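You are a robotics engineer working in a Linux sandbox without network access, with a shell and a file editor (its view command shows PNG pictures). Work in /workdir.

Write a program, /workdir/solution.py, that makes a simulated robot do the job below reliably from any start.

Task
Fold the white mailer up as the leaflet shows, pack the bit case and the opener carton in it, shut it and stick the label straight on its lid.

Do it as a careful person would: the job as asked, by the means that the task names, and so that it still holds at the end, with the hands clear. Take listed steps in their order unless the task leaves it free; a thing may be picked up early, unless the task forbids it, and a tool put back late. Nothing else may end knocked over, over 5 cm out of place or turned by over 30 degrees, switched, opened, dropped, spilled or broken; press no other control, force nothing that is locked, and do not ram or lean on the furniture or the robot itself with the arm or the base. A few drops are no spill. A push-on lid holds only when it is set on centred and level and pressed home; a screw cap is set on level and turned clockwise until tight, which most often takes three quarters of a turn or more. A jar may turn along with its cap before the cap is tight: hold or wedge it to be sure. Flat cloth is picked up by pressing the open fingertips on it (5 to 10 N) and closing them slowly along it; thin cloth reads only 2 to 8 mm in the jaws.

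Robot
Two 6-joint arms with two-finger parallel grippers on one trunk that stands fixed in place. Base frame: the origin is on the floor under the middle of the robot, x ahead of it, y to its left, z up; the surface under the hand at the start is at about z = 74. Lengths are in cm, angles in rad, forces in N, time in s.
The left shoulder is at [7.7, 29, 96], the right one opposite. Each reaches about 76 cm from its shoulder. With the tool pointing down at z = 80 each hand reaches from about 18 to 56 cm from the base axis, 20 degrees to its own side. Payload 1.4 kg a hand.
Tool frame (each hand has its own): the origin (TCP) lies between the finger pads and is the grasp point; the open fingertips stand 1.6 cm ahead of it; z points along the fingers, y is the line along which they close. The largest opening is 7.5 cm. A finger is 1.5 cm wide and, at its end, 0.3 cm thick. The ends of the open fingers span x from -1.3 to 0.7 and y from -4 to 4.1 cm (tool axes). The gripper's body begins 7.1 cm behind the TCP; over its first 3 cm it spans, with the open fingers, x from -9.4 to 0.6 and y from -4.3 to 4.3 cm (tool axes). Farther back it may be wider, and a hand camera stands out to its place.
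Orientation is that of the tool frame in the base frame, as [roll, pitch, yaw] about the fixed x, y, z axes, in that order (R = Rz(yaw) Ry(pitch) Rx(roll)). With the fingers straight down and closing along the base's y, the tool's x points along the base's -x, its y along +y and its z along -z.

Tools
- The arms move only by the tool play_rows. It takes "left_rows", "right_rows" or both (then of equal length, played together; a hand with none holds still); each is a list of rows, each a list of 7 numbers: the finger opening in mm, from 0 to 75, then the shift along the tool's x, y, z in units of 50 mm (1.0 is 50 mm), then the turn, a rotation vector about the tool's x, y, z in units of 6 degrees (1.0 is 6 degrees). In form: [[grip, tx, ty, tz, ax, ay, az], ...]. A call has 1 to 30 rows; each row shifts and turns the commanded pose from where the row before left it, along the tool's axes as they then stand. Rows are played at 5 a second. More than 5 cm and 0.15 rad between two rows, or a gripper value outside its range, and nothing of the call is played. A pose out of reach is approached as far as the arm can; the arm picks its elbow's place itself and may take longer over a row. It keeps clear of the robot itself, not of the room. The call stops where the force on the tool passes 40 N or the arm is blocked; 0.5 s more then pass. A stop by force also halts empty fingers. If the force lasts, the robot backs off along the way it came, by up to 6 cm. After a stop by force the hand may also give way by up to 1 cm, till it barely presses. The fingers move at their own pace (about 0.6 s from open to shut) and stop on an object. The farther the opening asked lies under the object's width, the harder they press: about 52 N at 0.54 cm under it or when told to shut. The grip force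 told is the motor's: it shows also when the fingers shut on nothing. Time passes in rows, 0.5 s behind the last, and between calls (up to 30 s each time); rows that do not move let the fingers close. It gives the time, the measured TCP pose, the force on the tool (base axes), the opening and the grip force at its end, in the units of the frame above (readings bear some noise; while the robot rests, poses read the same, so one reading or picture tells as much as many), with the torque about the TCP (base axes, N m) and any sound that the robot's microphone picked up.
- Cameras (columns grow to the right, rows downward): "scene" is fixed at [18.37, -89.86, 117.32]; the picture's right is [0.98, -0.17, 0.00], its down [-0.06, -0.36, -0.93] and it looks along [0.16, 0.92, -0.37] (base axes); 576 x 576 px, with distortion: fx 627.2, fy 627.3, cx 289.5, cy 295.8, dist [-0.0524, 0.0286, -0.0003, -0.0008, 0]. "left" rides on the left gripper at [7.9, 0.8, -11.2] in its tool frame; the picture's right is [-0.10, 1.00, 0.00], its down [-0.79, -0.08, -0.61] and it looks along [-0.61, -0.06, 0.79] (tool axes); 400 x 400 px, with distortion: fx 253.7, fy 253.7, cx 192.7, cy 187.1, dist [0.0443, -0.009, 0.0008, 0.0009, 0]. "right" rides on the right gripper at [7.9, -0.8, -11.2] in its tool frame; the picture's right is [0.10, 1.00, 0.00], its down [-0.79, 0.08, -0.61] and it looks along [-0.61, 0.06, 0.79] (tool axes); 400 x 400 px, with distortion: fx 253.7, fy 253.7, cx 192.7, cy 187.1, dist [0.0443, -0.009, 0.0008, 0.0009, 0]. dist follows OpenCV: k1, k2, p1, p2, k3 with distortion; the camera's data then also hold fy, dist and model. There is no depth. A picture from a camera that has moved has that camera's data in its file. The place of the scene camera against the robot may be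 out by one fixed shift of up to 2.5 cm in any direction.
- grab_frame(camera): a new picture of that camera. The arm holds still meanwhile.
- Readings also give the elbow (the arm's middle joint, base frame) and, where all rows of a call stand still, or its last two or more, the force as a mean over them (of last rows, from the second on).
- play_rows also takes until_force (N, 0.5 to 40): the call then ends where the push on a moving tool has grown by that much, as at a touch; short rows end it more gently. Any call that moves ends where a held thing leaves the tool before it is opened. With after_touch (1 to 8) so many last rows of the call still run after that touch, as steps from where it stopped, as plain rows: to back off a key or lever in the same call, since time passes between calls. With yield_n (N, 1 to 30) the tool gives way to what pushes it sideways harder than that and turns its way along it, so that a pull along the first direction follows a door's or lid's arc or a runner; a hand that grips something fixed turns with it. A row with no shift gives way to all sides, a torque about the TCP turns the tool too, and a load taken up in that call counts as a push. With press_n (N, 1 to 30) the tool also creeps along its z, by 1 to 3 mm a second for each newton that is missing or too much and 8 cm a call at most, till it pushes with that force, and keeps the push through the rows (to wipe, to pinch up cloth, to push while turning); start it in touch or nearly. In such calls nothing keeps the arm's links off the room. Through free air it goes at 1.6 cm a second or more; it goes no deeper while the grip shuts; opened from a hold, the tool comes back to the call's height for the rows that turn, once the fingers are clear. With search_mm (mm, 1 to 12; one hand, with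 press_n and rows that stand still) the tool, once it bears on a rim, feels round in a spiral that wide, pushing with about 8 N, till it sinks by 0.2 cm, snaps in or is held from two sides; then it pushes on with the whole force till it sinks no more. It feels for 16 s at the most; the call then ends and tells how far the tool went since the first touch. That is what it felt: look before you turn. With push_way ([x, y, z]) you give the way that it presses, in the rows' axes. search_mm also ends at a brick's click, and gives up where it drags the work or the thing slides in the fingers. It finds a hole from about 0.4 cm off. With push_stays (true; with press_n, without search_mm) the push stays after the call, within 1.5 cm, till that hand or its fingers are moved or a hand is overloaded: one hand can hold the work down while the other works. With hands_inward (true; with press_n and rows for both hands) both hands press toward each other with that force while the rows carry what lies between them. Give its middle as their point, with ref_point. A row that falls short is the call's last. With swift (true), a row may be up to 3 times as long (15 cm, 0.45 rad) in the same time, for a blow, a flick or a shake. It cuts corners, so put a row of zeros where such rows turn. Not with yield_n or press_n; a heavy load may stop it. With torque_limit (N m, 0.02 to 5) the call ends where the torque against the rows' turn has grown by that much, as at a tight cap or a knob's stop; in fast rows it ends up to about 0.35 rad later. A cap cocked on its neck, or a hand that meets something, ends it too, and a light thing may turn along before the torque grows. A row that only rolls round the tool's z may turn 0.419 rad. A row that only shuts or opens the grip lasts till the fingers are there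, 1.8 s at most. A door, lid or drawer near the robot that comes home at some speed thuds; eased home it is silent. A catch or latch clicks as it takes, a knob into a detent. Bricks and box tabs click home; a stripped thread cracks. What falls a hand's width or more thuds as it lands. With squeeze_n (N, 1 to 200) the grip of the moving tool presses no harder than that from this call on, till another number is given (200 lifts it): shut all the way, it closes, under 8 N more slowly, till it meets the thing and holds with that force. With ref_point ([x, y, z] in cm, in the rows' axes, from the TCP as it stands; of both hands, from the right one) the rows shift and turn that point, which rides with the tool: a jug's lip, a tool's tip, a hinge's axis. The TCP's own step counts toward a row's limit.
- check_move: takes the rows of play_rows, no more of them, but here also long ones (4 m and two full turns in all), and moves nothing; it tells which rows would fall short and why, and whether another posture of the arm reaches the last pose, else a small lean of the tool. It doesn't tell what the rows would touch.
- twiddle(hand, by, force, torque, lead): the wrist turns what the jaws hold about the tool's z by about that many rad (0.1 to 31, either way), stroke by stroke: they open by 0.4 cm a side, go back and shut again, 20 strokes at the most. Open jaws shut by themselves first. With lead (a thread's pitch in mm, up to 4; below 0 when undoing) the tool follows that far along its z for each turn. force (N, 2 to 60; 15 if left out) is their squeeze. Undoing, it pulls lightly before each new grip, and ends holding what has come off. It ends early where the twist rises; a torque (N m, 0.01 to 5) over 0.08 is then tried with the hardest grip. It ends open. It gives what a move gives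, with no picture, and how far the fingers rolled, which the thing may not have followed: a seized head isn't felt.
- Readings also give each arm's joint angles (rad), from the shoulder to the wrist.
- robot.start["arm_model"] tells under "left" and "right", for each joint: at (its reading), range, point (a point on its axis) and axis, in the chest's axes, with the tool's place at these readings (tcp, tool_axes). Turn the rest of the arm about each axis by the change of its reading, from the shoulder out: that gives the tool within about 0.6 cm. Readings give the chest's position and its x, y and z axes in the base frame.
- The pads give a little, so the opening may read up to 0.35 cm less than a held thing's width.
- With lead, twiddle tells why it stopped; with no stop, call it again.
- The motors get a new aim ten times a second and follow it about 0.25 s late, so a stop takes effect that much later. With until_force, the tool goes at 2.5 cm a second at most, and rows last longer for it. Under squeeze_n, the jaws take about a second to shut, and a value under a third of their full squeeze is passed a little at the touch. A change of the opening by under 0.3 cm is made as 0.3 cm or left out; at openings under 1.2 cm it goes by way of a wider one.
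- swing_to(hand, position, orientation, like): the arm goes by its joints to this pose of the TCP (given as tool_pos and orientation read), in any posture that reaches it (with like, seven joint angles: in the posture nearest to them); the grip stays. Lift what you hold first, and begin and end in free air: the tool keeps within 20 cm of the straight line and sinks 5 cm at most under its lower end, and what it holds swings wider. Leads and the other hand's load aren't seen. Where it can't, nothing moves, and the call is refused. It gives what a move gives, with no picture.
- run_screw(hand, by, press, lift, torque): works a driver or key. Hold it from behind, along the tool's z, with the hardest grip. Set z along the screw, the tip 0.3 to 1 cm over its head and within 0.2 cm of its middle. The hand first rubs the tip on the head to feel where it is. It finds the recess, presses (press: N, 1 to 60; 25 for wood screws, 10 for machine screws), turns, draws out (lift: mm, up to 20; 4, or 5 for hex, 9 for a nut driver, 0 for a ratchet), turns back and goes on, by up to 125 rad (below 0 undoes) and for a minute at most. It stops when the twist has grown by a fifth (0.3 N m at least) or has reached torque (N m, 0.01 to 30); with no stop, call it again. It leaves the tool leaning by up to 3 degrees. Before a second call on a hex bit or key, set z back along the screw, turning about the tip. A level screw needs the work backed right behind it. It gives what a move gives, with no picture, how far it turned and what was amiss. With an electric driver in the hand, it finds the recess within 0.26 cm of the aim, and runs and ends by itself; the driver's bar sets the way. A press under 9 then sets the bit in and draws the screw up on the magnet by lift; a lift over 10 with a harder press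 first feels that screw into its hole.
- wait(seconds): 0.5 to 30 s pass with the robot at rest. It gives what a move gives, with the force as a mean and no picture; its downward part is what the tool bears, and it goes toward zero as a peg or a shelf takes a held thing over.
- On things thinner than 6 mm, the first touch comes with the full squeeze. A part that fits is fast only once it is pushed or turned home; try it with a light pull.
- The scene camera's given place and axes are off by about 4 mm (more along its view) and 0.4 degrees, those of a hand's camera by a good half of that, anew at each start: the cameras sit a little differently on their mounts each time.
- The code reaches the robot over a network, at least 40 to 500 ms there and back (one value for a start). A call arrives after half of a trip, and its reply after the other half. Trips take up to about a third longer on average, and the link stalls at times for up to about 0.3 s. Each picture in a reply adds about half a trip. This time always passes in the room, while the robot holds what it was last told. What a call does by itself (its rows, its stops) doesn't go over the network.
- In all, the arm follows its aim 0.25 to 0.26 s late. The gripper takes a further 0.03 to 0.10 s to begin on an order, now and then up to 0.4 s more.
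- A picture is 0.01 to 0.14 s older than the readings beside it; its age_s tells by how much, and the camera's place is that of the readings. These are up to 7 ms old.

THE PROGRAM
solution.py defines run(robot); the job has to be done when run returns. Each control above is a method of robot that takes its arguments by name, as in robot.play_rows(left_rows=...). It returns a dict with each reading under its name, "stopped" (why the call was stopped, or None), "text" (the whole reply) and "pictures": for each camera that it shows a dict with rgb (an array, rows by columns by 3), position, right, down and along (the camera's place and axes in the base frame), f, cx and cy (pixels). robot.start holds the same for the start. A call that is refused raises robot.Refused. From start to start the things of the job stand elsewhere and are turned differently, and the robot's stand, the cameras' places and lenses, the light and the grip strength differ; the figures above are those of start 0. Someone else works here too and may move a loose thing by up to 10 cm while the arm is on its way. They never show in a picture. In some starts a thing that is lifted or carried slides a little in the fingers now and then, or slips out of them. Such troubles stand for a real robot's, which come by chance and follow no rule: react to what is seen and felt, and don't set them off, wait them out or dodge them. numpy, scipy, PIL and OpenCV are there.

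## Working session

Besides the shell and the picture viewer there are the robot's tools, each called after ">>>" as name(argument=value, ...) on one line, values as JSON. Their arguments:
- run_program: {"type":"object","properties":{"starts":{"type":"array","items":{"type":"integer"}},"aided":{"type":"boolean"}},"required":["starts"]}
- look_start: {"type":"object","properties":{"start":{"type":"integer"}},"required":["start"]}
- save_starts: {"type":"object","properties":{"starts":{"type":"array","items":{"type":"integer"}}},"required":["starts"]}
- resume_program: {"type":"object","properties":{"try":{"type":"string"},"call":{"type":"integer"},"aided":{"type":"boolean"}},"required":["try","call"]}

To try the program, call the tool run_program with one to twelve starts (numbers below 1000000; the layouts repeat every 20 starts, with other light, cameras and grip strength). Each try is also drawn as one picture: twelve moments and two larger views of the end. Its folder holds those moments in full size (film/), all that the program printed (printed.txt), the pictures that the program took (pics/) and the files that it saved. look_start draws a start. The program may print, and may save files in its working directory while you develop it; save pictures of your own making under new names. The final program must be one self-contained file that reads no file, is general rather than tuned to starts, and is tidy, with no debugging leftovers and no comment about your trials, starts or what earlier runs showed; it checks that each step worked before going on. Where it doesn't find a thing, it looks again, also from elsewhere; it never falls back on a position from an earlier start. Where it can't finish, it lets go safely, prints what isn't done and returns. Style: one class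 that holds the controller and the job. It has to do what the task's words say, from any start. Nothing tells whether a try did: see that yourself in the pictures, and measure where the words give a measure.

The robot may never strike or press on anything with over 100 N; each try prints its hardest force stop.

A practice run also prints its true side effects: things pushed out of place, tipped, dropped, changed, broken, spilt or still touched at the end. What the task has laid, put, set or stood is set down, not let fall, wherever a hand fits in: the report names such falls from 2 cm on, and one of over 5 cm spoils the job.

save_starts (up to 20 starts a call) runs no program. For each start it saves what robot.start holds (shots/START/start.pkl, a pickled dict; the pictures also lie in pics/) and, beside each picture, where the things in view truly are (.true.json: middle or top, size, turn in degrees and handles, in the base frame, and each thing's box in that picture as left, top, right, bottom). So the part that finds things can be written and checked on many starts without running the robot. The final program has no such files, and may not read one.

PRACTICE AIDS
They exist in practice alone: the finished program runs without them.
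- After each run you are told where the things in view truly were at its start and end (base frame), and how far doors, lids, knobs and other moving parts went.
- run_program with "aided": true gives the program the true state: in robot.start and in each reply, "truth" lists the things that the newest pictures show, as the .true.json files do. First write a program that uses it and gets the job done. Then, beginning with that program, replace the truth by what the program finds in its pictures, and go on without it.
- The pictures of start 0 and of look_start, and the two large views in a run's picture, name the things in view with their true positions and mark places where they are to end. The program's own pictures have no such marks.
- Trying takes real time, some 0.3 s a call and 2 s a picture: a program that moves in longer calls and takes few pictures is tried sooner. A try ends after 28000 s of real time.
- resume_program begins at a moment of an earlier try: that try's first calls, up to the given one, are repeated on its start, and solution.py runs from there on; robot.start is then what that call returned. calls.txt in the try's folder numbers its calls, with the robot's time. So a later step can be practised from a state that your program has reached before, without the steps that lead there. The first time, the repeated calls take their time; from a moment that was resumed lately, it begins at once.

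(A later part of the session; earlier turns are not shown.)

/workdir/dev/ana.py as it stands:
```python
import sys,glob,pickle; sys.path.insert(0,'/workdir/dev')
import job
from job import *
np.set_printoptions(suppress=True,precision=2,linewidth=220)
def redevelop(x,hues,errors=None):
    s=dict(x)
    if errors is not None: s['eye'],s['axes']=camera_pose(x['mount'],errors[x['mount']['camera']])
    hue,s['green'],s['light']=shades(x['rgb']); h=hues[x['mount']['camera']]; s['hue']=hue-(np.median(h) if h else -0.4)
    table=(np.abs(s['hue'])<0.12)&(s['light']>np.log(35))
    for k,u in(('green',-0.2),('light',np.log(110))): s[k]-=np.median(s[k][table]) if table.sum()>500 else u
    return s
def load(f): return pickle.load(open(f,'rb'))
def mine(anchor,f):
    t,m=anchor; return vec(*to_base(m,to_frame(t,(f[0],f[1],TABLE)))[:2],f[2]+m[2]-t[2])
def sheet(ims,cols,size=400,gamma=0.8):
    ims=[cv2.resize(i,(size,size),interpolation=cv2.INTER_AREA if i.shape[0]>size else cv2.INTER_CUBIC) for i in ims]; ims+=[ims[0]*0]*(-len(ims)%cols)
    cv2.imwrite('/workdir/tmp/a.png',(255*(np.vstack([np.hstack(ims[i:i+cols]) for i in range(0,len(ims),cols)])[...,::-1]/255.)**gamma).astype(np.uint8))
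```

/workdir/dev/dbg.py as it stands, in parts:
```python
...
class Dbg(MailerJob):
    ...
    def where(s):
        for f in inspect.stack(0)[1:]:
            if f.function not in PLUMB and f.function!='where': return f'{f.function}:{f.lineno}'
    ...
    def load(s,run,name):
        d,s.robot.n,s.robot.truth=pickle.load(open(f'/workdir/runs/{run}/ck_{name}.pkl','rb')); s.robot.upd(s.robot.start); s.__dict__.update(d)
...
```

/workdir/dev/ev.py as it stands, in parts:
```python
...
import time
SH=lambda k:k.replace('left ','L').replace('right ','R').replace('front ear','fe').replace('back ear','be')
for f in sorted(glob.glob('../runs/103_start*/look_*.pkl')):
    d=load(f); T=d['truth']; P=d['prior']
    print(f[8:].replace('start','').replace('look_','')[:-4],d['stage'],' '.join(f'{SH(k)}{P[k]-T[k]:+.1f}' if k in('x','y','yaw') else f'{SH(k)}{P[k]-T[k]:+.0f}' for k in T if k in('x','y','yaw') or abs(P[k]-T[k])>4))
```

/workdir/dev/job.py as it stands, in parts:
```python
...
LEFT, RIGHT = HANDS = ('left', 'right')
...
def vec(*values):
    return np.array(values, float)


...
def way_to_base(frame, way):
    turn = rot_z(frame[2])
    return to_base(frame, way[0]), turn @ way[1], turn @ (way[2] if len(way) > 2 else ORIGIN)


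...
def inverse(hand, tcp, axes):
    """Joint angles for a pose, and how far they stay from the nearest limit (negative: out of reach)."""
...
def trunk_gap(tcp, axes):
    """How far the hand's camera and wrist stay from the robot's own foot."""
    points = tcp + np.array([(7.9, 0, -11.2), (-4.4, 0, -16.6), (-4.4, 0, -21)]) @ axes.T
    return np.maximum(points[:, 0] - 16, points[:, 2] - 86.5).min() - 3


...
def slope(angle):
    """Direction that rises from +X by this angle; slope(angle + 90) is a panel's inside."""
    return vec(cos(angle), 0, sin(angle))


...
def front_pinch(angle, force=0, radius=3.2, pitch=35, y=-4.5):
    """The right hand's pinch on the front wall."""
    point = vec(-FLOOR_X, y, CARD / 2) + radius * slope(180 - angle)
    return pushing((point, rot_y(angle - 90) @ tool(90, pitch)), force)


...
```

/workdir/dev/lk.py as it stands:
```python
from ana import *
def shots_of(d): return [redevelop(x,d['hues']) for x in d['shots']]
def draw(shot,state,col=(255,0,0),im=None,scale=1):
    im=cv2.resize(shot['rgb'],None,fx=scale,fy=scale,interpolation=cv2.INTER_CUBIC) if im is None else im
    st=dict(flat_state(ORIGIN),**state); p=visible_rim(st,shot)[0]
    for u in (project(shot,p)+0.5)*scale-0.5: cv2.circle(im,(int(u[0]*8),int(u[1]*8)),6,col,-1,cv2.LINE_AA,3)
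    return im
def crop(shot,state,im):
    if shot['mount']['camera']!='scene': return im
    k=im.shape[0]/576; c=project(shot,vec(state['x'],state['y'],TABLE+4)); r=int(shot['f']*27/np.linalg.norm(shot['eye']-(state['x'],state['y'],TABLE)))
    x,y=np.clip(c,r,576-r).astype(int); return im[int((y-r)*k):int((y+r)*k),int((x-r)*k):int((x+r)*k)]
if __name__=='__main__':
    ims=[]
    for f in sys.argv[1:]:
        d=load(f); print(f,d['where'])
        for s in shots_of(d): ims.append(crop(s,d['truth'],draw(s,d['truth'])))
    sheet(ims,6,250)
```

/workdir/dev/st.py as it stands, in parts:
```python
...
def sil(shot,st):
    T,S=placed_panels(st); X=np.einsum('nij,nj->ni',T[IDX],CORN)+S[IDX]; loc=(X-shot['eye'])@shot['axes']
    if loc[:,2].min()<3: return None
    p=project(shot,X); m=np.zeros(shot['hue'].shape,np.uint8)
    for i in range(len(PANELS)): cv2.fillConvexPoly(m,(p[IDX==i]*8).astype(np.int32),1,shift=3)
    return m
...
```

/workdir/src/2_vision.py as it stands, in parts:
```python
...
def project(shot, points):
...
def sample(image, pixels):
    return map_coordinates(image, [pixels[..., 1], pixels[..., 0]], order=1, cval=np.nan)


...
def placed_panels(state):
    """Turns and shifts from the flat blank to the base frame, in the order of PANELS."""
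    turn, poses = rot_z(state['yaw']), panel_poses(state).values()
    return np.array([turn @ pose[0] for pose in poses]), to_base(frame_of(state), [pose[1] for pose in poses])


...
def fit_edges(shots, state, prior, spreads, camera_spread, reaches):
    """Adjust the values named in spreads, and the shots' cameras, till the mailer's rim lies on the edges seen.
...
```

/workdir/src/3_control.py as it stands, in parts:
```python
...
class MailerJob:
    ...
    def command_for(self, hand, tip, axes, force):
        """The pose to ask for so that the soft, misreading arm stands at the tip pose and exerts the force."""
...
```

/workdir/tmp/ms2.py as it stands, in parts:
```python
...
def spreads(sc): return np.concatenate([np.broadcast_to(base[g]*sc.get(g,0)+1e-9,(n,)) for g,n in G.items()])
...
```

```bash
cd /workdir/dev && cat > nl.py <<'EOF'
from lk import *
import time
CORNERS=np.vstack([np.c_[o,np.full(len(o),CARD/2)] for *_,o in PANELS.values()]); CORNER_PANEL=np.concatenate([[i]*len(p[3]) for i,p in enumerate(PANELS.values())])
CUTS=np.flatnonzero(np.diff(CORNER_PANEL))+1
def mask_fingers(shot,opening):
    m=shot['mount']; light=shot['light'].copy()
    if m['camera'] in HANDS:
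        a,b=np.sort(project(dict(shot,eye=m['eye'],axes=m['axes']),np.array([(0,s*opening/2,1.6) for s in (-1,1)]))[:,0]).astype(int)
        light[262:]=light[140:,:a+8]=light[140:,b-8:]=-5
    return dict(shot,light=light)
def outline_votes(shot):
    top=project(shot,np.array([(x,y,TABLE) for x in np.linspace(21,56,8) for y in np.linspace(-45,45,19) if (vec(x,y,TABLE)-shot['eye'])@shot['axes'][:,2]>1]))
    h,w=shot['hue'].shape; v,u=np.mgrid[:h,:w]; r=np.stack([(u-shot['cx'])/shot['f'],(v-shot['cy'])/shot['fy'],np.ones((h,w))],-1)@shot['axes'].T
    P=shot['eye']+((TABLE-shot['eye'][2])/np.minimum(r[...,2],-1e-3))[...,None]*r
    table=(P[...,0]>21)&(P[...,0]<57)&(np.abs(P[...,1])<50)
    card=table&(shot['hue']>0.15)&(shot['light']>-0.7); wood=(shot['hue']>-0.25)&(shot['hue']<0.1)&(shot['light']>-1)
    return cv2.resize(card.astype(np.float32)-wood,None,fx=0.25,fy=0.25,interpolation=cv2.INTER_AREA)
def corners_of(state):
    T,S=placed_panels(state); return np.einsum('nij,nj->ni',T[CORNER_PANEL],CORNERS)+S[CORNER_PANEL]
def covered(shots,votes,state):
    X=corners_of(state); out=[]
    for s,v in zip(shots,votes):
        m=np.zeros(v.shape,np.uint8)
        for p in np.split((project(s,X)*4-6).astype(np.int32),CUTS): cv2.fillConvexPoly(m,p,1,shift=4)
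        out.append(v[m>0])
    return np.concatenate(out)
def search(shots,prior,spreads):
    X=corners_of(prior); shots=[s for s in shots if ((X-s['eye'])@s['axes'][:,2]).min()>5]; votes=[outline_votes(s) for s in shots]
    def merit(st): return covered(shots,votes,st).sum()-PEN*sum(np.log1p(((st[k]-prior[k])/s)**2) for k,s in spreads.items())
    best=max((dict(prior,x=prior['x']+x,y=prior['y']+y,yaw=prior['yaw']+a) for x in range(-9,10,3) for y in range(-9,10,3) for a in (-15,0,15)),key=merit)
    for scale in (2,1,1,0.5,0.5,0.25,0.25):
        for k,s in spreads.items():
            best=max((dict(best,**{k:best[k]+n*s*scale}) for n in (0,-1,1,-2,2)),key=merit)
    c=covered(shots,votes,best)
    return best,(c>0).sum(),(c<0).sum()
PEN=8
def find_edges(shot, pixels, out, reach):
    offsets = np.arange(-reach - 2, reach + 2.1, 0.25)
    along = out[:, ::-1] * (1, -1)
    lines = pixels[:, None, None] + offsets[:, None, None] * out[:, None, None] + vec(-1, 0, 1)[:, None] * along[:, None, None]
    hue, light = sample(shot['hue'], lines).mean(2), sample(shot['light'], lines).mean(2)
    drop = hue[:, 4:-12] - hue[:, 12:-4] + 0.5*np.abs(light[:, 4:-12] - light[:, 12:-4])
    card = (hue[:, :-16] > 0.15) & (light[:, :-16] > LMIN)
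    ends = (hue[:, :-16] - np.minimum(hue[:, 12:-4], hue[:, 16:]) > 0.1) & (light[:, 16:] > -1.2)
    peaks = (drop >= np.roll(drop, 1, 1)) & (drop > np.roll(drop, -1, 1)) & (drop > 0.1)
    peaks[:, [0, -1]] = False
    merit = np.where(card & ends & peaks, np.minimum(drop, 0.3) * (1 - 0.5 * np.abs(offsets[8:-8]) / reach), 0)
    return np.where(merit.max(1) > 0, offsets[8:-8][merit.argmax(1)], np.nan)
LMIN=-0.7
job.find_edges=find_edges
SH=lambda k:k.replace('left ','L').replace('right ','R').replace('front ear','fe').replace('back ear','be')
def diff(P,T,lim=3): return ' '.join(f'{P[k]-T[k]:+.1f}' for k in('x','y','yaw'))+' '+' '.join(f'{SH(k)}{P[k]-T[k]:+.0f}' for k in T if k not in('x','y','yaw') and abs(P[k]-T[k])>lim)
def spreads_for(P):
    sp={'x':1,'y':1,'yaw':2.5}
    for k in PANELS:
        if k=='floor': continue
        hand=k.split()[0]
        locked=P.get(hand+' inner',0)>60 and 'wing' not in k
        if not locked and (P[k] or k=='back'): sp[k]=6
    return sp
if __name__=='__main__':
    rng=np.random.default_rng(0); pert=float(sys.argv[1])
    for f in sorted(glob.glob(sys.argv[2] if len(sys.argv)>2 else '../runs/103_start*/look_*.pkl')):
        d=load(f); T=d['truth']; P=dict(d['prior']); t=time.time()
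        for k in ('right back ear','right front ear'):
            if abs(P[k]-T[k])>30: P[k]=-38
        for k in PANELS:
            if k!='floor' and abs(T[k])<3: P[k]=0
            elif k!='floor' and pert: P[k]+=rng.normal()*4
        for k,s in (('x',1),('y',1),('yaw',2)): P[k]+=rng.normal()*pert*s
        shots=[mask_fingers(s,d['open'].get(s['mount']['camera'],0)) for s in shots_of(d)]; sp=spreads_for(P)
        st,a,b=search(shots,P,sp); t1=time.time()-t
        fit,cov,miss=fit_edges(shots,st,dict(P,x=st['x'],y=st['y'],yaw=st['yaw']),sp,(0.15,0.005),(8,5,3,2))
        print(f[11:].replace('start','').replace('look_','')[:-4],d['stage'],'|',diff(st,T,6),f'{b/a:.2f}','|',diff(fit,T),(np.abs(miss)<0.7).sum(),len(miss),f'{t1:.1f}s')
EOF
python nl.py 0
```

```text
_1/146 back | -0.2 +0.7 +0.9  0.04 | +0.3 +0.1 +0.7  192 259 0.2s
_1/150 back | +0.5 +0.0 -0.5  0.04 | +0.2 -0.2 +0.2  289 316 0.2s
_1/165 back | +0.3 +0.2 -0.0 Lwing-6 0.02 | +0.1 -0.2 +0.2  385 419 0.2s
_1/181 front | -0.1 +0.1 +0.4  0.03 | +0.1 +0.2 +0.4  246 300 0.2s
_1/203 left | +0.0 +0.2 +0.0  0.03 | -0.0 +0.1 +0.4  272 324 0.3s
_1/215 left | +0.0 +0.0 +0.0  0.02 | +0.1 +0.1 +0.3 Lbe+4 282 321 0.3s
_1/223 left | +0.1 +0.5 +1.2 Rfe-8 0.03 | +0.0 +0.1 +0.6 Rfe-3 151 169 0.3s
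_19/108 back | +0.1 +0.2 -0.0  0.02 | +0.2 -0.1 +0.1  262 335 0.2s
_19/112 back | +0.1 +0.1 +0.1  0.02 | -0.0 -0.0 -0.5  354 425 0.2s
_19/127 back | +0.1 +0.1 -0.0 Lwing-7 0.02 | +0.1 -0.2 -0.2  369 420 0.2s
_19/143 front | -0.2 -0.1 -0.7 lid+8 0.02 | +0.0 -0.0 -0.3  275 306 0.2s
_19/165 left | +0.2 +0.0 +0.0  0.03 | +0.1 -0.1 -0.2  331 371 0.3s
_19/177 left | +0.2 -0.2 +0.0  0.03 | +0.1 -0.1 -0.3  308 360 0.3s
_19/185 left | -0.2 -0.4 -0.5 Rfe-8 0.03 | -0.1 -0.2 -0.3 Rbe+8 220 247 0.3s
_19/203 left | -0.1 -0.3 -0.1 lid+6 0.06 | +0.0 -0.2 -0.1 Rbe+9 256 286 0.3s
_19/214 right | -0.1 -0.3 +0.7  0.04 | -0.1 -0.1 -0.0  258 292 0.3s
_19/226 right | -0.1 -0.5 +1.2  0.03 | -0.1 -0.3 -0.2 Rbe+4 245 288 0.3s
_19/234 right | -0.1 -0.4 +0.8  0.04 | +0.1 -0.4 -0.1  218 234 0.4s
_19/252 right | -0.2 -0.3 -0.2  0.03 | +0.3 -0.2 -0.7  169 202 0.3s
_19/260 tuck | +0.1 +0.0 -1.1  0.04 | +0.2 +0.1 -0.2  174 216 0.3s
_19/278 case | +0.0 -0.2 -0.8  0.05 | +0.1 -0.2 -0.1  306 371 0.3s
_19/301 carton | +0.2 -0.5 -0.0  0.05 | +0.1 -0.2 -0.1  309 363 0.3s
_19/318 wings | +0.0 -0.2 +0.0  0.14 | +0.1 -0.1 -0.1  313 399 0.3s
_19/331 wings | +0.2 -0.1 +0.8 back+6 0.15 | +0.1 -0.2 -0.1  234 255 0.3s
_19/346 shut | +0.3 -0.3 -0.9 back+7 lid-9 0.14 | +0.1 -0.2 -0.5 Rwing+4 239 309 0.3s
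_19/363 label | -0.2 -0.2 +1.5 tuck+40 Lwing-8 0.03 | +0.1 -0.2 -0.4 lid+7 tuck+26 Lwing-8 205 245 0.3s
_8/119 back | +0.1 +0.6 +0.7 back+10 lid-15 0.03 | +0.4 -0.1 +0.2  210 295 0.2s
_8/123 back | +0.2 +0.2 +0.1  0.03 | +0.2 -0.2 +0.2 Lwing+3 333 386 0.2s
_8/138 back | +0.4 +0.1 -0.5  0.02 | +0.1 -0.1 +0.1  398 431 0.2s
```

```bash
cd /workdir/dev && python nl.py 1.5 | cut -d'|' -f1,3 | awk '{printf "%s   ", $0; if(NR%2==0) print ""}'; echo; python nl.py 5 | cut -d'|' -f1,3 | awk '{printf "%s   ", $0; if(NR%2==0) print ""}'
```

```text
_1/146 back | +0.3 +0.1 +0.6  189 263 0.2s   _1/150 back | +0.3 -0.2 +0.2 Lwing-3 296 323 0.2s   
_1/165 back | +0.1 -0.1 +0.2 Lbe-3 Lwing-12 370 399 0.2s   _1/181 front | +0.0 +0.3 +0.4 Lwing+4 247 300 0.3s   
_1/203 left | -0.0 +0.1 +0.4  271 322 0.3s   _1/215 left | +0.2 +0.2 +0.4 Lfe+4 Lbe+5 274 316 0.3s   
_1/223 left | +0.0 +0.0 +0.6 Lfe-4 151 168 0.3s   _19/108 back | +0.2 -0.1 +0.1 Lwing+6 252 326 0.2s   
_19/112 back | -0.0 -0.0 -0.5  356 426 0.2s   _19/127 back | +0.0 -0.2 -0.2 Lwing+9 359 412 0.3s   
_19/143 front | +0.1 -0.2 -0.3 front-4 265 294 0.3s   _19/165 left | +0.2 -0.0 -0.2  324 363 0.3s   
_19/177 left | +0.1 -0.1 -0.3 Lfe+5 306 362 0.3s   _19/185 left | -0.0 -0.2 -0.2 Lfe+4 Lbe+5 Linner-4 Rbe+8 239 266 0.3s   
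_19/203 left | +0.0 -0.2 -0.1 Ltop+5 Linner+4 Rbe-5 257 284 0.3s   _19/214 right | -0.1 -0.3 +0.0 Lbe-8 Louter-4 Ltop+4 255 299 0.3s   
_19/226 right | +0.1 -0.5 -0.3 Lfe-10 Linner+7 Rbe+4 238 284 0.3s   _19/234 right | +0.1 -0.6 -0.1 front+4 Louter-6 Ltop+4 Linner-8 230 252 0.4s   
_19/252 right | +0.4 -0.2 -0.8 front+6 back+9 lid-8 Lfe-8 Lbe-5 Lwing+5 Linner+7 Rfe-6 182 220 0.3s   _19/260 tuck | +0.5 +0.5 -0.0 front+3 back+4 lid-4 Lfe-5 Ltop+9 Linner-3 165 204 0.3s   
_19/278 case | +0.2 -0.4 +0.0 Lfe+5 Lbe+4 Rfe-6 Rbe+5 Router+6 Rtop-5 Rinner-5 291 362 0.3s   _19/301 carton | +0.1 -0.2 -0.0 Lbe+7 Ltop+10 Rfe-5 Rtop+4 Rinner-4 315 357 0.3s   
_19/318 wings | +0.2 +0.0 -0.3 Lbe-4 Ltop+3 Rbe-6 Router-3 Rtop+11 Rinner+4 285 378 0.3s   _19/331 wings | -0.0 -0.1 -0.2 tuck-5 Lfe+6 Linner-12 Rbe-4 Rinner-5 168 234 0.3s   
_19/346 shut | +0.1 -0.1 -0.5 Lfe-5 Lbe+3 Lwing+6 Linner-15 243 318 0.3s   _19/363 label | +0.2 -0.3 -0.4 lid+5 tuck+22 Lbe-4 Lwing-5 Linner-5 Rbe+4 190 254 0.3s   
_8/119 back | +0.4 -0.1 +0.2  205 294 0.2s   _8/123 back | +0.2 -0.2 +0.2 Lwing-6 325 380 0.2s   
_8/138 back | +0.1 -0.1 +0.1  399 431 0.2s   
_1/146 back | +0.4 +0.1 +0.5  184 261 0.2s   _1/150 back | +0.3 -0.2 +0.1 Lwing-3 293 323 0.2s   
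_1/165 back | +0.1 -0.2 +0.2  387 419 0.2s   _1/181 front | +0.0 +0.3 +0.4 Lwing+3 244 301 0.2s   
_1/203 left | -0.0 +0.1 +0.4  270 319 0.3s   _1/215 left | +0.1 +0.1 +0.3 Lfe+4 Lbe+5 282 321 0.3s   
_1/223 left | +0.0 +0.1 +0.7 Lfe-4 Rfe-4 153 169 0.3s   _19/108 back | +0.2 -0.1 +0.1  267 336 0.2s   
_19/112 back | -0.0 -0.0 -0.5  358 426 0.2s   _19/127 back | +0.0 -0.2 -0.2 Lwing+4 365 413 0.2s   
_19/143 front | +0.1 -0.2 -0.2 front-4 265 294 0.3s   _19/165 left | +0.2 -0.0 -0.2  327 363 0.3s   
_19/177 left | +0.1 -0.1 -0.3 Lfe+5 308 362 0.3s   _19/185 left | +0.0 -0.2 -0.2 Lfe+4 Lbe+5 Linner-4 Rbe+8 237 264 0.3s   
_19/203 left | +0.0 -0.2 -0.1 Ltop+5 Linner+4 Rbe-9 254 280 0.3s   _19/214 right | -0.0 +0.0 -0.0 Lbe-8 Louter-4 Ltop+4 252 298 0.3s   
_19/226 right | +0.1 -0.5 -0.3 Lfe-10 Linner+7 Rbe+4 239 285 0.3s   _19/234 right | +0.0 -0.6 -0.1 front+4 Louter-6 Ltop+4 Linner-8 232 252 0.4s   
_19/252 right | +0.4 -0.3 -0.8 front+6 back+9 lid-8 Lfe-8 Lbe-5 Lwing+5 Linner+7 Rfe-6 184 224 0.3s   _19/260 tuck | +0.5 +0.5 -0.1 front+3 back+4 lid-4 Lfe-5 Ltop+9 Linner-3 161 201 0.2s   
_19/278 case | +0.2 -0.4 -0.0 Lfe+5 Lbe+4 Rfe-6 Rbe+5 Router+6 Rtop-5 Rinner-5 288 364 0.3s   _19/301 carton | +0.1 -0.2 +0.0 Lbe+7 Ltop+10 Rfe-5 Rtop+4 Rinner-4 306 356 0.3s   
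_19/318 wings | +0.2 +0.0 -0.3 Lbe-4 Ltop+3 Rbe-6 Router-3 Rtop+11 Rinner+4 284 380 0.3s   _19/331 wings | -0.0 -0.1 -0.2 tuck-5 Lfe+6 Linner-12 Rbe-4 Rinner-5 165 236 0.3s   
_19/346 shut | +0.1 -0.0 -0.4 Lfe-5 Lbe+3 Lwing+6 Linner-15 Rwing+3 239 318 0.3s   _19/363 label | +0.2 -0.3 -0.4 lid+5 tuck+22 Lbe-4 Lwing-5 Linner-5 Rbe+4 195 252 0.3s   
_8/119 back | +0.4 -0.1 +0.2  206 296 0.2s   _8/123 back | +0.2 -0.2 +0.2 Lwing-6 325 380 0.2s   
_8/138 back | +0.1 -0.1 +0.1  399 431 0.2s   
```

```bash
cd /workdir && grep -h "LOOK" runs/103_start{1,8,19}/log.txt | grep "fold_back\|fold_front" | cut -c1-70; grep -h "out of reach" runs/103_start8/log.txt | tail -1 | cut -c130-700; cd dev; cat > t1.py <<'EOF'
from ana import *
def wall(angle, force=0, radius=3.3): return front_pinch(angle, force, radius, pitch=26, y=-5)
def scoop(x, z): return vec(x, -5, z) + 3.75 * slope(46), wall(44)[1]
for run,box in (('103_start8',(38.1,3.7,8.2)),('103_start1',(38.5,3,8.7)),('103_start19',(39.2,3.6,9.7))):
    E=load(f'../runs/{run}/ck_front.pkl')[0]['errors']; j=MailerJob.__new__(MailerJob); j.errors=E
    for dx in (0,1,2):
      b=vec(*box)+(dx,0,0); out=[]
      for w in [(vec(-9,-9,12),wall(70)[1]),scoop(-12.4,3),scoop(-12.4,0.9),wall(44)]:
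        p=j.command_for(RIGHT,*way_to_base(b,w)); pts=p[0]+np.array([(7.9, 0, -11.2), (-4.4, 0, -16.6), (-4.4, 0, -21)])@p[1].T
        out.append(f'{trunk_gap(*p):.1f}/{np.degrees(inverse(RIGHT,*p)[1]):.0f}')
      print(run,dx,out)
    print(pts, np.degrees(E[RIGHT][:6]))
EOF
python t1.py
```

```text
s far as the arm can: row 12 (row 12: the arm would meet the robot's body; short by 1.6 cm an
103_start8 0 ['10.5/38', '3.2/17', '1.0/17', '-0.2/20']
103_start8 1 ['11.5/40', '3.2/18', '1.0/18', '0.8/21']
103_start8 2 ['12.5/41', '3.2/19', '1.0/19', '1.8/22']
[[ 29.21 -15.96  81.59]
 [ 20.81  -8.91  89.34]
 [ 18.43 -11.39  92.08]] [ 0.12 -0.14  0.43 -0.31  2.84 -0.93]
103_start1 0 ['11.0/37', '3.0/16', '0.9/16', '-0.0/19']
103_start1 1 ['12.0/39', '3.0/17', '0.9/17', '1.0/20']
103_start1 2 ['13.0/41', '3.0/18', '0.9/18', '2.0/21']
[[ 29.52 -16.71  81.83]
 [ 20.99  -9.45  89.24]
 [ 18.5  -11.86  91.95]] [-0.16 -0.07  0.19 -0.14  0.47 -0.79]
103_start19 0 ['13.3/41', '3.2/18', '1.1/18', '1.2/21']
103_start19 1 ['14.1/43', '3.2/19', '1.1/19', '2.2/23']
103_start19 2 ['14.0/45', '3.2/21', '1.2/21', '2.5/24']
[[ 31.44 -15.75  82.53]
 [ 22.19  -8.81  89.36]
 [ 19.74 -11.29  92.04]] [-0.26 -0.4   0.82  0.28  0.33  3.05]
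```

```bash
cd /workdir && for s in 1 8 19; do grep -h " LOOK " runs/103_start$s/log.txt | head -5 | cut -c1-42 | tr '\n' ' '; echo; done; grep -n "out of reach" runs/103_start8/calls.txt | tail -2 | cut -c1-600; sed -n 141,142p runs/103_start8/calls.txt | cut -c1-400; sed -n 1,60p dev/plan.py | cut -c1-220
```

```text
146 LOOK look:97 [37.4  3.6  9.5] {'back': 150 LOOK look:97 [37.7  3.1  8.7] {'back': 165 LOOK look:97 [38.4  2.7  8.7] {'back': 181 LOOK look:97 [41.   3.8  8.3] {'front' 203 LOOK look:97 [41.   3.8  8.3] {'front' 
119 LOOK look:97 [37.4  4.2  9.6] {'back': 123 LOOK look:97 [37.5  4.   8.9] {'back': 138 LOOK look:97 [38.1  3.7  8.2] {'back': 
108 LOOK look:97 [38.4  4.3  9.8] {'back': 112 LOOK look:97 [38.8  4.   9.7] {'back': 127 LOOK look:97 [39.2  3.7  9.7] {'back': 143 LOOK look:97 [40.4  4.3 10.4] {'front' 165 LOOK look:97 [40.4  4.3 10.4] {'front' 
141 271.6 s play_rows
142 273.6 s play_rows
from bm import *
from base import ori
import itertools,functools
np.set_printoptions(suppress=True,precision=1,linewidth=200)
def surf(a,d=1.2):
    Hh=ConvexHull(a); out=[]
    for t in Hh.simplices:
        A,B,C=a[t]; n=int(max(np.linalg.norm(B-A),np.linalg.norm(C-A),np.linalg.norm(C-B))/d)+1
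        out+=[A+(B-A)*i/n+(C-A)*j/n for i in range(n+1) for j in range(n+1-i)]
    out=np.array(out); _,k=np.unique(np.round(out/d*1.3),axis=0,return_index=True)
    return np.vstack([a,out[k]])
def eqs(a): return np.unique(ConvexHull(a).equations.round(4),axis=0)
@functools.lru_cache(None)
def local(h,g):
    R=DOWN; p=np.array([30,20.*SG[h],85]); P=hand(h,p,R,g/10); q=aik(h,p,R)[0]; Fr=fr(h,q,p,R)
    L=[(a-Fr[k][1])@Fr[k][0] for a,k in zip(P,KK)]
    return [eqs(a) for a in L],[surf(a) for a in L]
KK=[0]*10+[1,1,1,2]
def fr(h,q,p,R):
    _,_,P,A=afk(h,q,True); s=SG[h]
    d=P[3]-P[2]; d/=np.linalg.norm(d)
    return [(R,p),(np.c_[A[4]*s,A[3],np.cross(A[4]*s,A[3])],P[4]),(np.c_[d,A[3],np.cross(d,A[3])],P[2])]
class Hand:
    def __init__(s,h,tip,o,g,box):
        Q=Rz(box[2]); s.c=np.array([box[0],box[1],74.]); s.Q=Q; R=Q@o; p=s.c+Q@np.array(tip,float)-R@[0,0,1.6]
        s.q,s.m=aik(h,p,R); s.E,s.S=local(h,g); s.F=[(Q.T@a,Q.T@(b-s.c)) for a,b in fr(h,s.q,p,R)]
        s.P=[a@s.F[k][0].T+s.F[k][1] for a,k in zip(s.S,KK)]
    def dist(s,X,skip=()):
        Y=[(X-t)@R for R,t in s.F]
        return min(((Y[k]@e[:,:3].T+e[:,3]).max(1).min(),PN[i]) for i,(e,k) in enumerate(zip(s.E,KK)) if i not in skip)
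    def world(s,feeder=None):
        B=np.vstack([s.P[i] for i in range(6,14)]); W=np.vstack(s.P[:13])@s.Q.T+s.c
        out=[(np.maximum(16-0+0*W[:,0],0).max()*0+np.maximum(W[:,0]-16,W[:,2]-86.5).min()+0.8,'plate'),(B[:,2].min(),'table')]
        A=np.vstack(s.P)
        if feeder is not None: out.append((np.maximum(np.maximum(A[:,1]-feeder[1],feeder[0]-A[:,0]),A[:,2]-7.5).min(),'feeder'))
        return min(out)
def cloud(A,skip=()):
    F=frames(A); return np.vstack([DENSE[n][::2]@F[n][0].T+F[n][1] for n in PAN if n not in skip])
BOXES=[(35,-9,0),(35,4,0)]
def rate(h,cases,o,g=0,boxes=BOXES,feeder=None,cap=9):
    """cases: (tip,A,touched panels,other hand (h,tip,o,g) or None)"""
    out=[]
    for box in boxes:
        for tip,A,touch,oth in cases:
            a=Hand(h,tip,o,g,box); out.append((a.m*10,'reach'))
            if a.m<0: return out[-1]
            out.append(a.world(feeder))
            if out[-1][0]<cap-9: return out[-1]
            key=(tuple(A.items()),touch)
            if key not in CL: CL[key]=(cloud(A,touch),cloud(A,[n for n in PAN if n not in touch]) if touch else None)
            X,T=CL[key]; d=a.dist(X[X[:,2]>0.3]) if (X[:,2]>0.3).any() else (9,''); out.append((d[0]-0.13,'box-'+d[1]))
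            if T is not None: d=a.dist(T,(0,1,3,4)); out.append((d[0]+0.5,'own-'+d[1]))
            if oth:
                k=(oth[0],tuple(oth[1]),oth[2].tobytes(),oth[3],box)
                if k not in CL: CL[k]=np.vstack(Hand(*oth,box).P)
                d=a.dist(CL[k]); out.append((d[0]-1,'hand-'+d[1]))
    return min(out)
CL={}
def search(h,cases,Y=range(-150,151,30),P=range(-30,46,15),Rr=range(-60,61,15),n=6,**kw):
    res=[]
```

```bash
cd /workdir && grep -H "heard\|sound" runs/10[0-3]_start*/log.txt | sed 's/runs\///; s/\/log.txt//; s/\. / /g' | cut -c1-260; grep -h "roll_flap" runs/103_start19/log.txt | sed 's/\. / /g' | cut -c1-200 | sed -n '8,13p;21,26p'; python - <<'EOF'
import pickle
t=pickle.load(open('/workdir/runs/103_start19/trace.pkl','rb'))
print({k for x in t for k in x['reading']})
EOF
```

```text
102_start19:197 [317] roll_flap:1245 L[-0.6 8.9 1.7] e[0.4 -0.1 0.3] F[-4 0 21] o0.94 | Ltop 80 Linner 100 heard: click, click
102_start19:246 [404] roll_flap:1245 R[-0.6 -8.8 1.8] e[0.4 0.2 0.4] F[-3 -1 22] o0.94 | Rtop 82 Rinner 99 heard: click, click
103_start1:236 [350] roll_flap:1249 L[-0.9 9.3 1.2] e[0 0 0.] F[-3 3 1] o2.83  !! stopped in row 2 (left hand): the force on the tool passed its limit at 46 N (the readings are from after the stop); the commanded pose is now the measured one heard: click, clic
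103_start19:197 [320] roll_flap:1248 L[-0.5 8.8 1.8] e[0.5 -0.2 0.4] F[-4 0 23] o0.94 | Ltop 81 Linner 99 heard: click, click
103_start19:246 [406] roll_flap:1248 R[-0.6 -8.8 1.9] e[0.4 0.2 0.5] F[-3 -1 22] o0.94 | Rtop 83 Rinner 98 heard: click, click
194 [316] roll_flap:1245 L[-0.5 8.5 2.8] e[0.5 -0.1 0.4] F[0 4 7] o0.95 | Ltop 66 Linner 114
195 [318] roll_flap:1246 L[-0.5 8.8 2.8] e[0.5 -0.2 0.4] F[-3 3 2] o0.85 | Ltop 61 Linner 118
196 [318] roll_flap:1247 L[-0.5 8.7 2.8] e[0.5 -0.3 0.4] F[-1 1 0] o0.86 
197 [320] roll_flap:1248 L[-0.5 8.8 1.8] e[0.5 -0.2 0.4] F[-4 0 23] o0.94 | Ltop 81 Linner 99 heard: click, click
198 [321] roll_flap:1249 L[-0.9 9.1 2.4] e[0.1 0.1 0 ] F[0 0 -2] o3.53 
199 [323] roll_flap:1250 L[-1 9.1 10.4] e[0 0.1 -0.1] F[1 0 -3] o3.53 
243 [402] roll_flap:1245 R[-0.6 -8.4 2.9] e[0.4 0.2 0.5] F[-3 -6 4] o0.94 | Rtop 68 Rinner 112 box[0.2 0.2 0.2]
244 [404] roll_flap:1246 R[-0.5 -8.6 2.8] e[0.5 0.4 0.4] F[-1 -3 0] o0.85 | Rtop 63 Rinner 117
245 [404] roll_flap:1247 R[-0.5 -8.7 2.8] e[0.5 0.3 0.4] F[0 1 0] o0.88 
246 [406] roll_flap:1248 R[-0.6 -8.8 1.9] e[0.4 0.2 0.5] F[-3 -1 22] o0.94 | Rtop 83 Rinner 98 heard: click, click
247 [408] roll_flap:1249 R[-1.1 -8.9 2.3] e[-0.1 0.1 -0.1] F[0 0 -3] o3.53 | front 87
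248 [409] roll_flap:1250 R[-1.1 -9 10.3] e[-0.1 -0 -0.2] F[1 1 -2] o3.53 
{'right_finger_force', 'right_elbow', 'left_elbow', 'right_orientation', 'left_torque', 'right_torque', 'chest position', 'stopped', 'chest axes', 'right_contact_force', 'left_contact_force', 'left_joint angles', 'right_mean force', "right joints allow a turn about the tool's z of", 'left_mean force', 'heard', "left joints allow a turn about the tool's z of", 'left_tool_pos', 'left_opening', 'left_orientation', 'right_tool_pos', 'left_finger_force', 'clock', 'right_opening', 'right_joint angles'}
```

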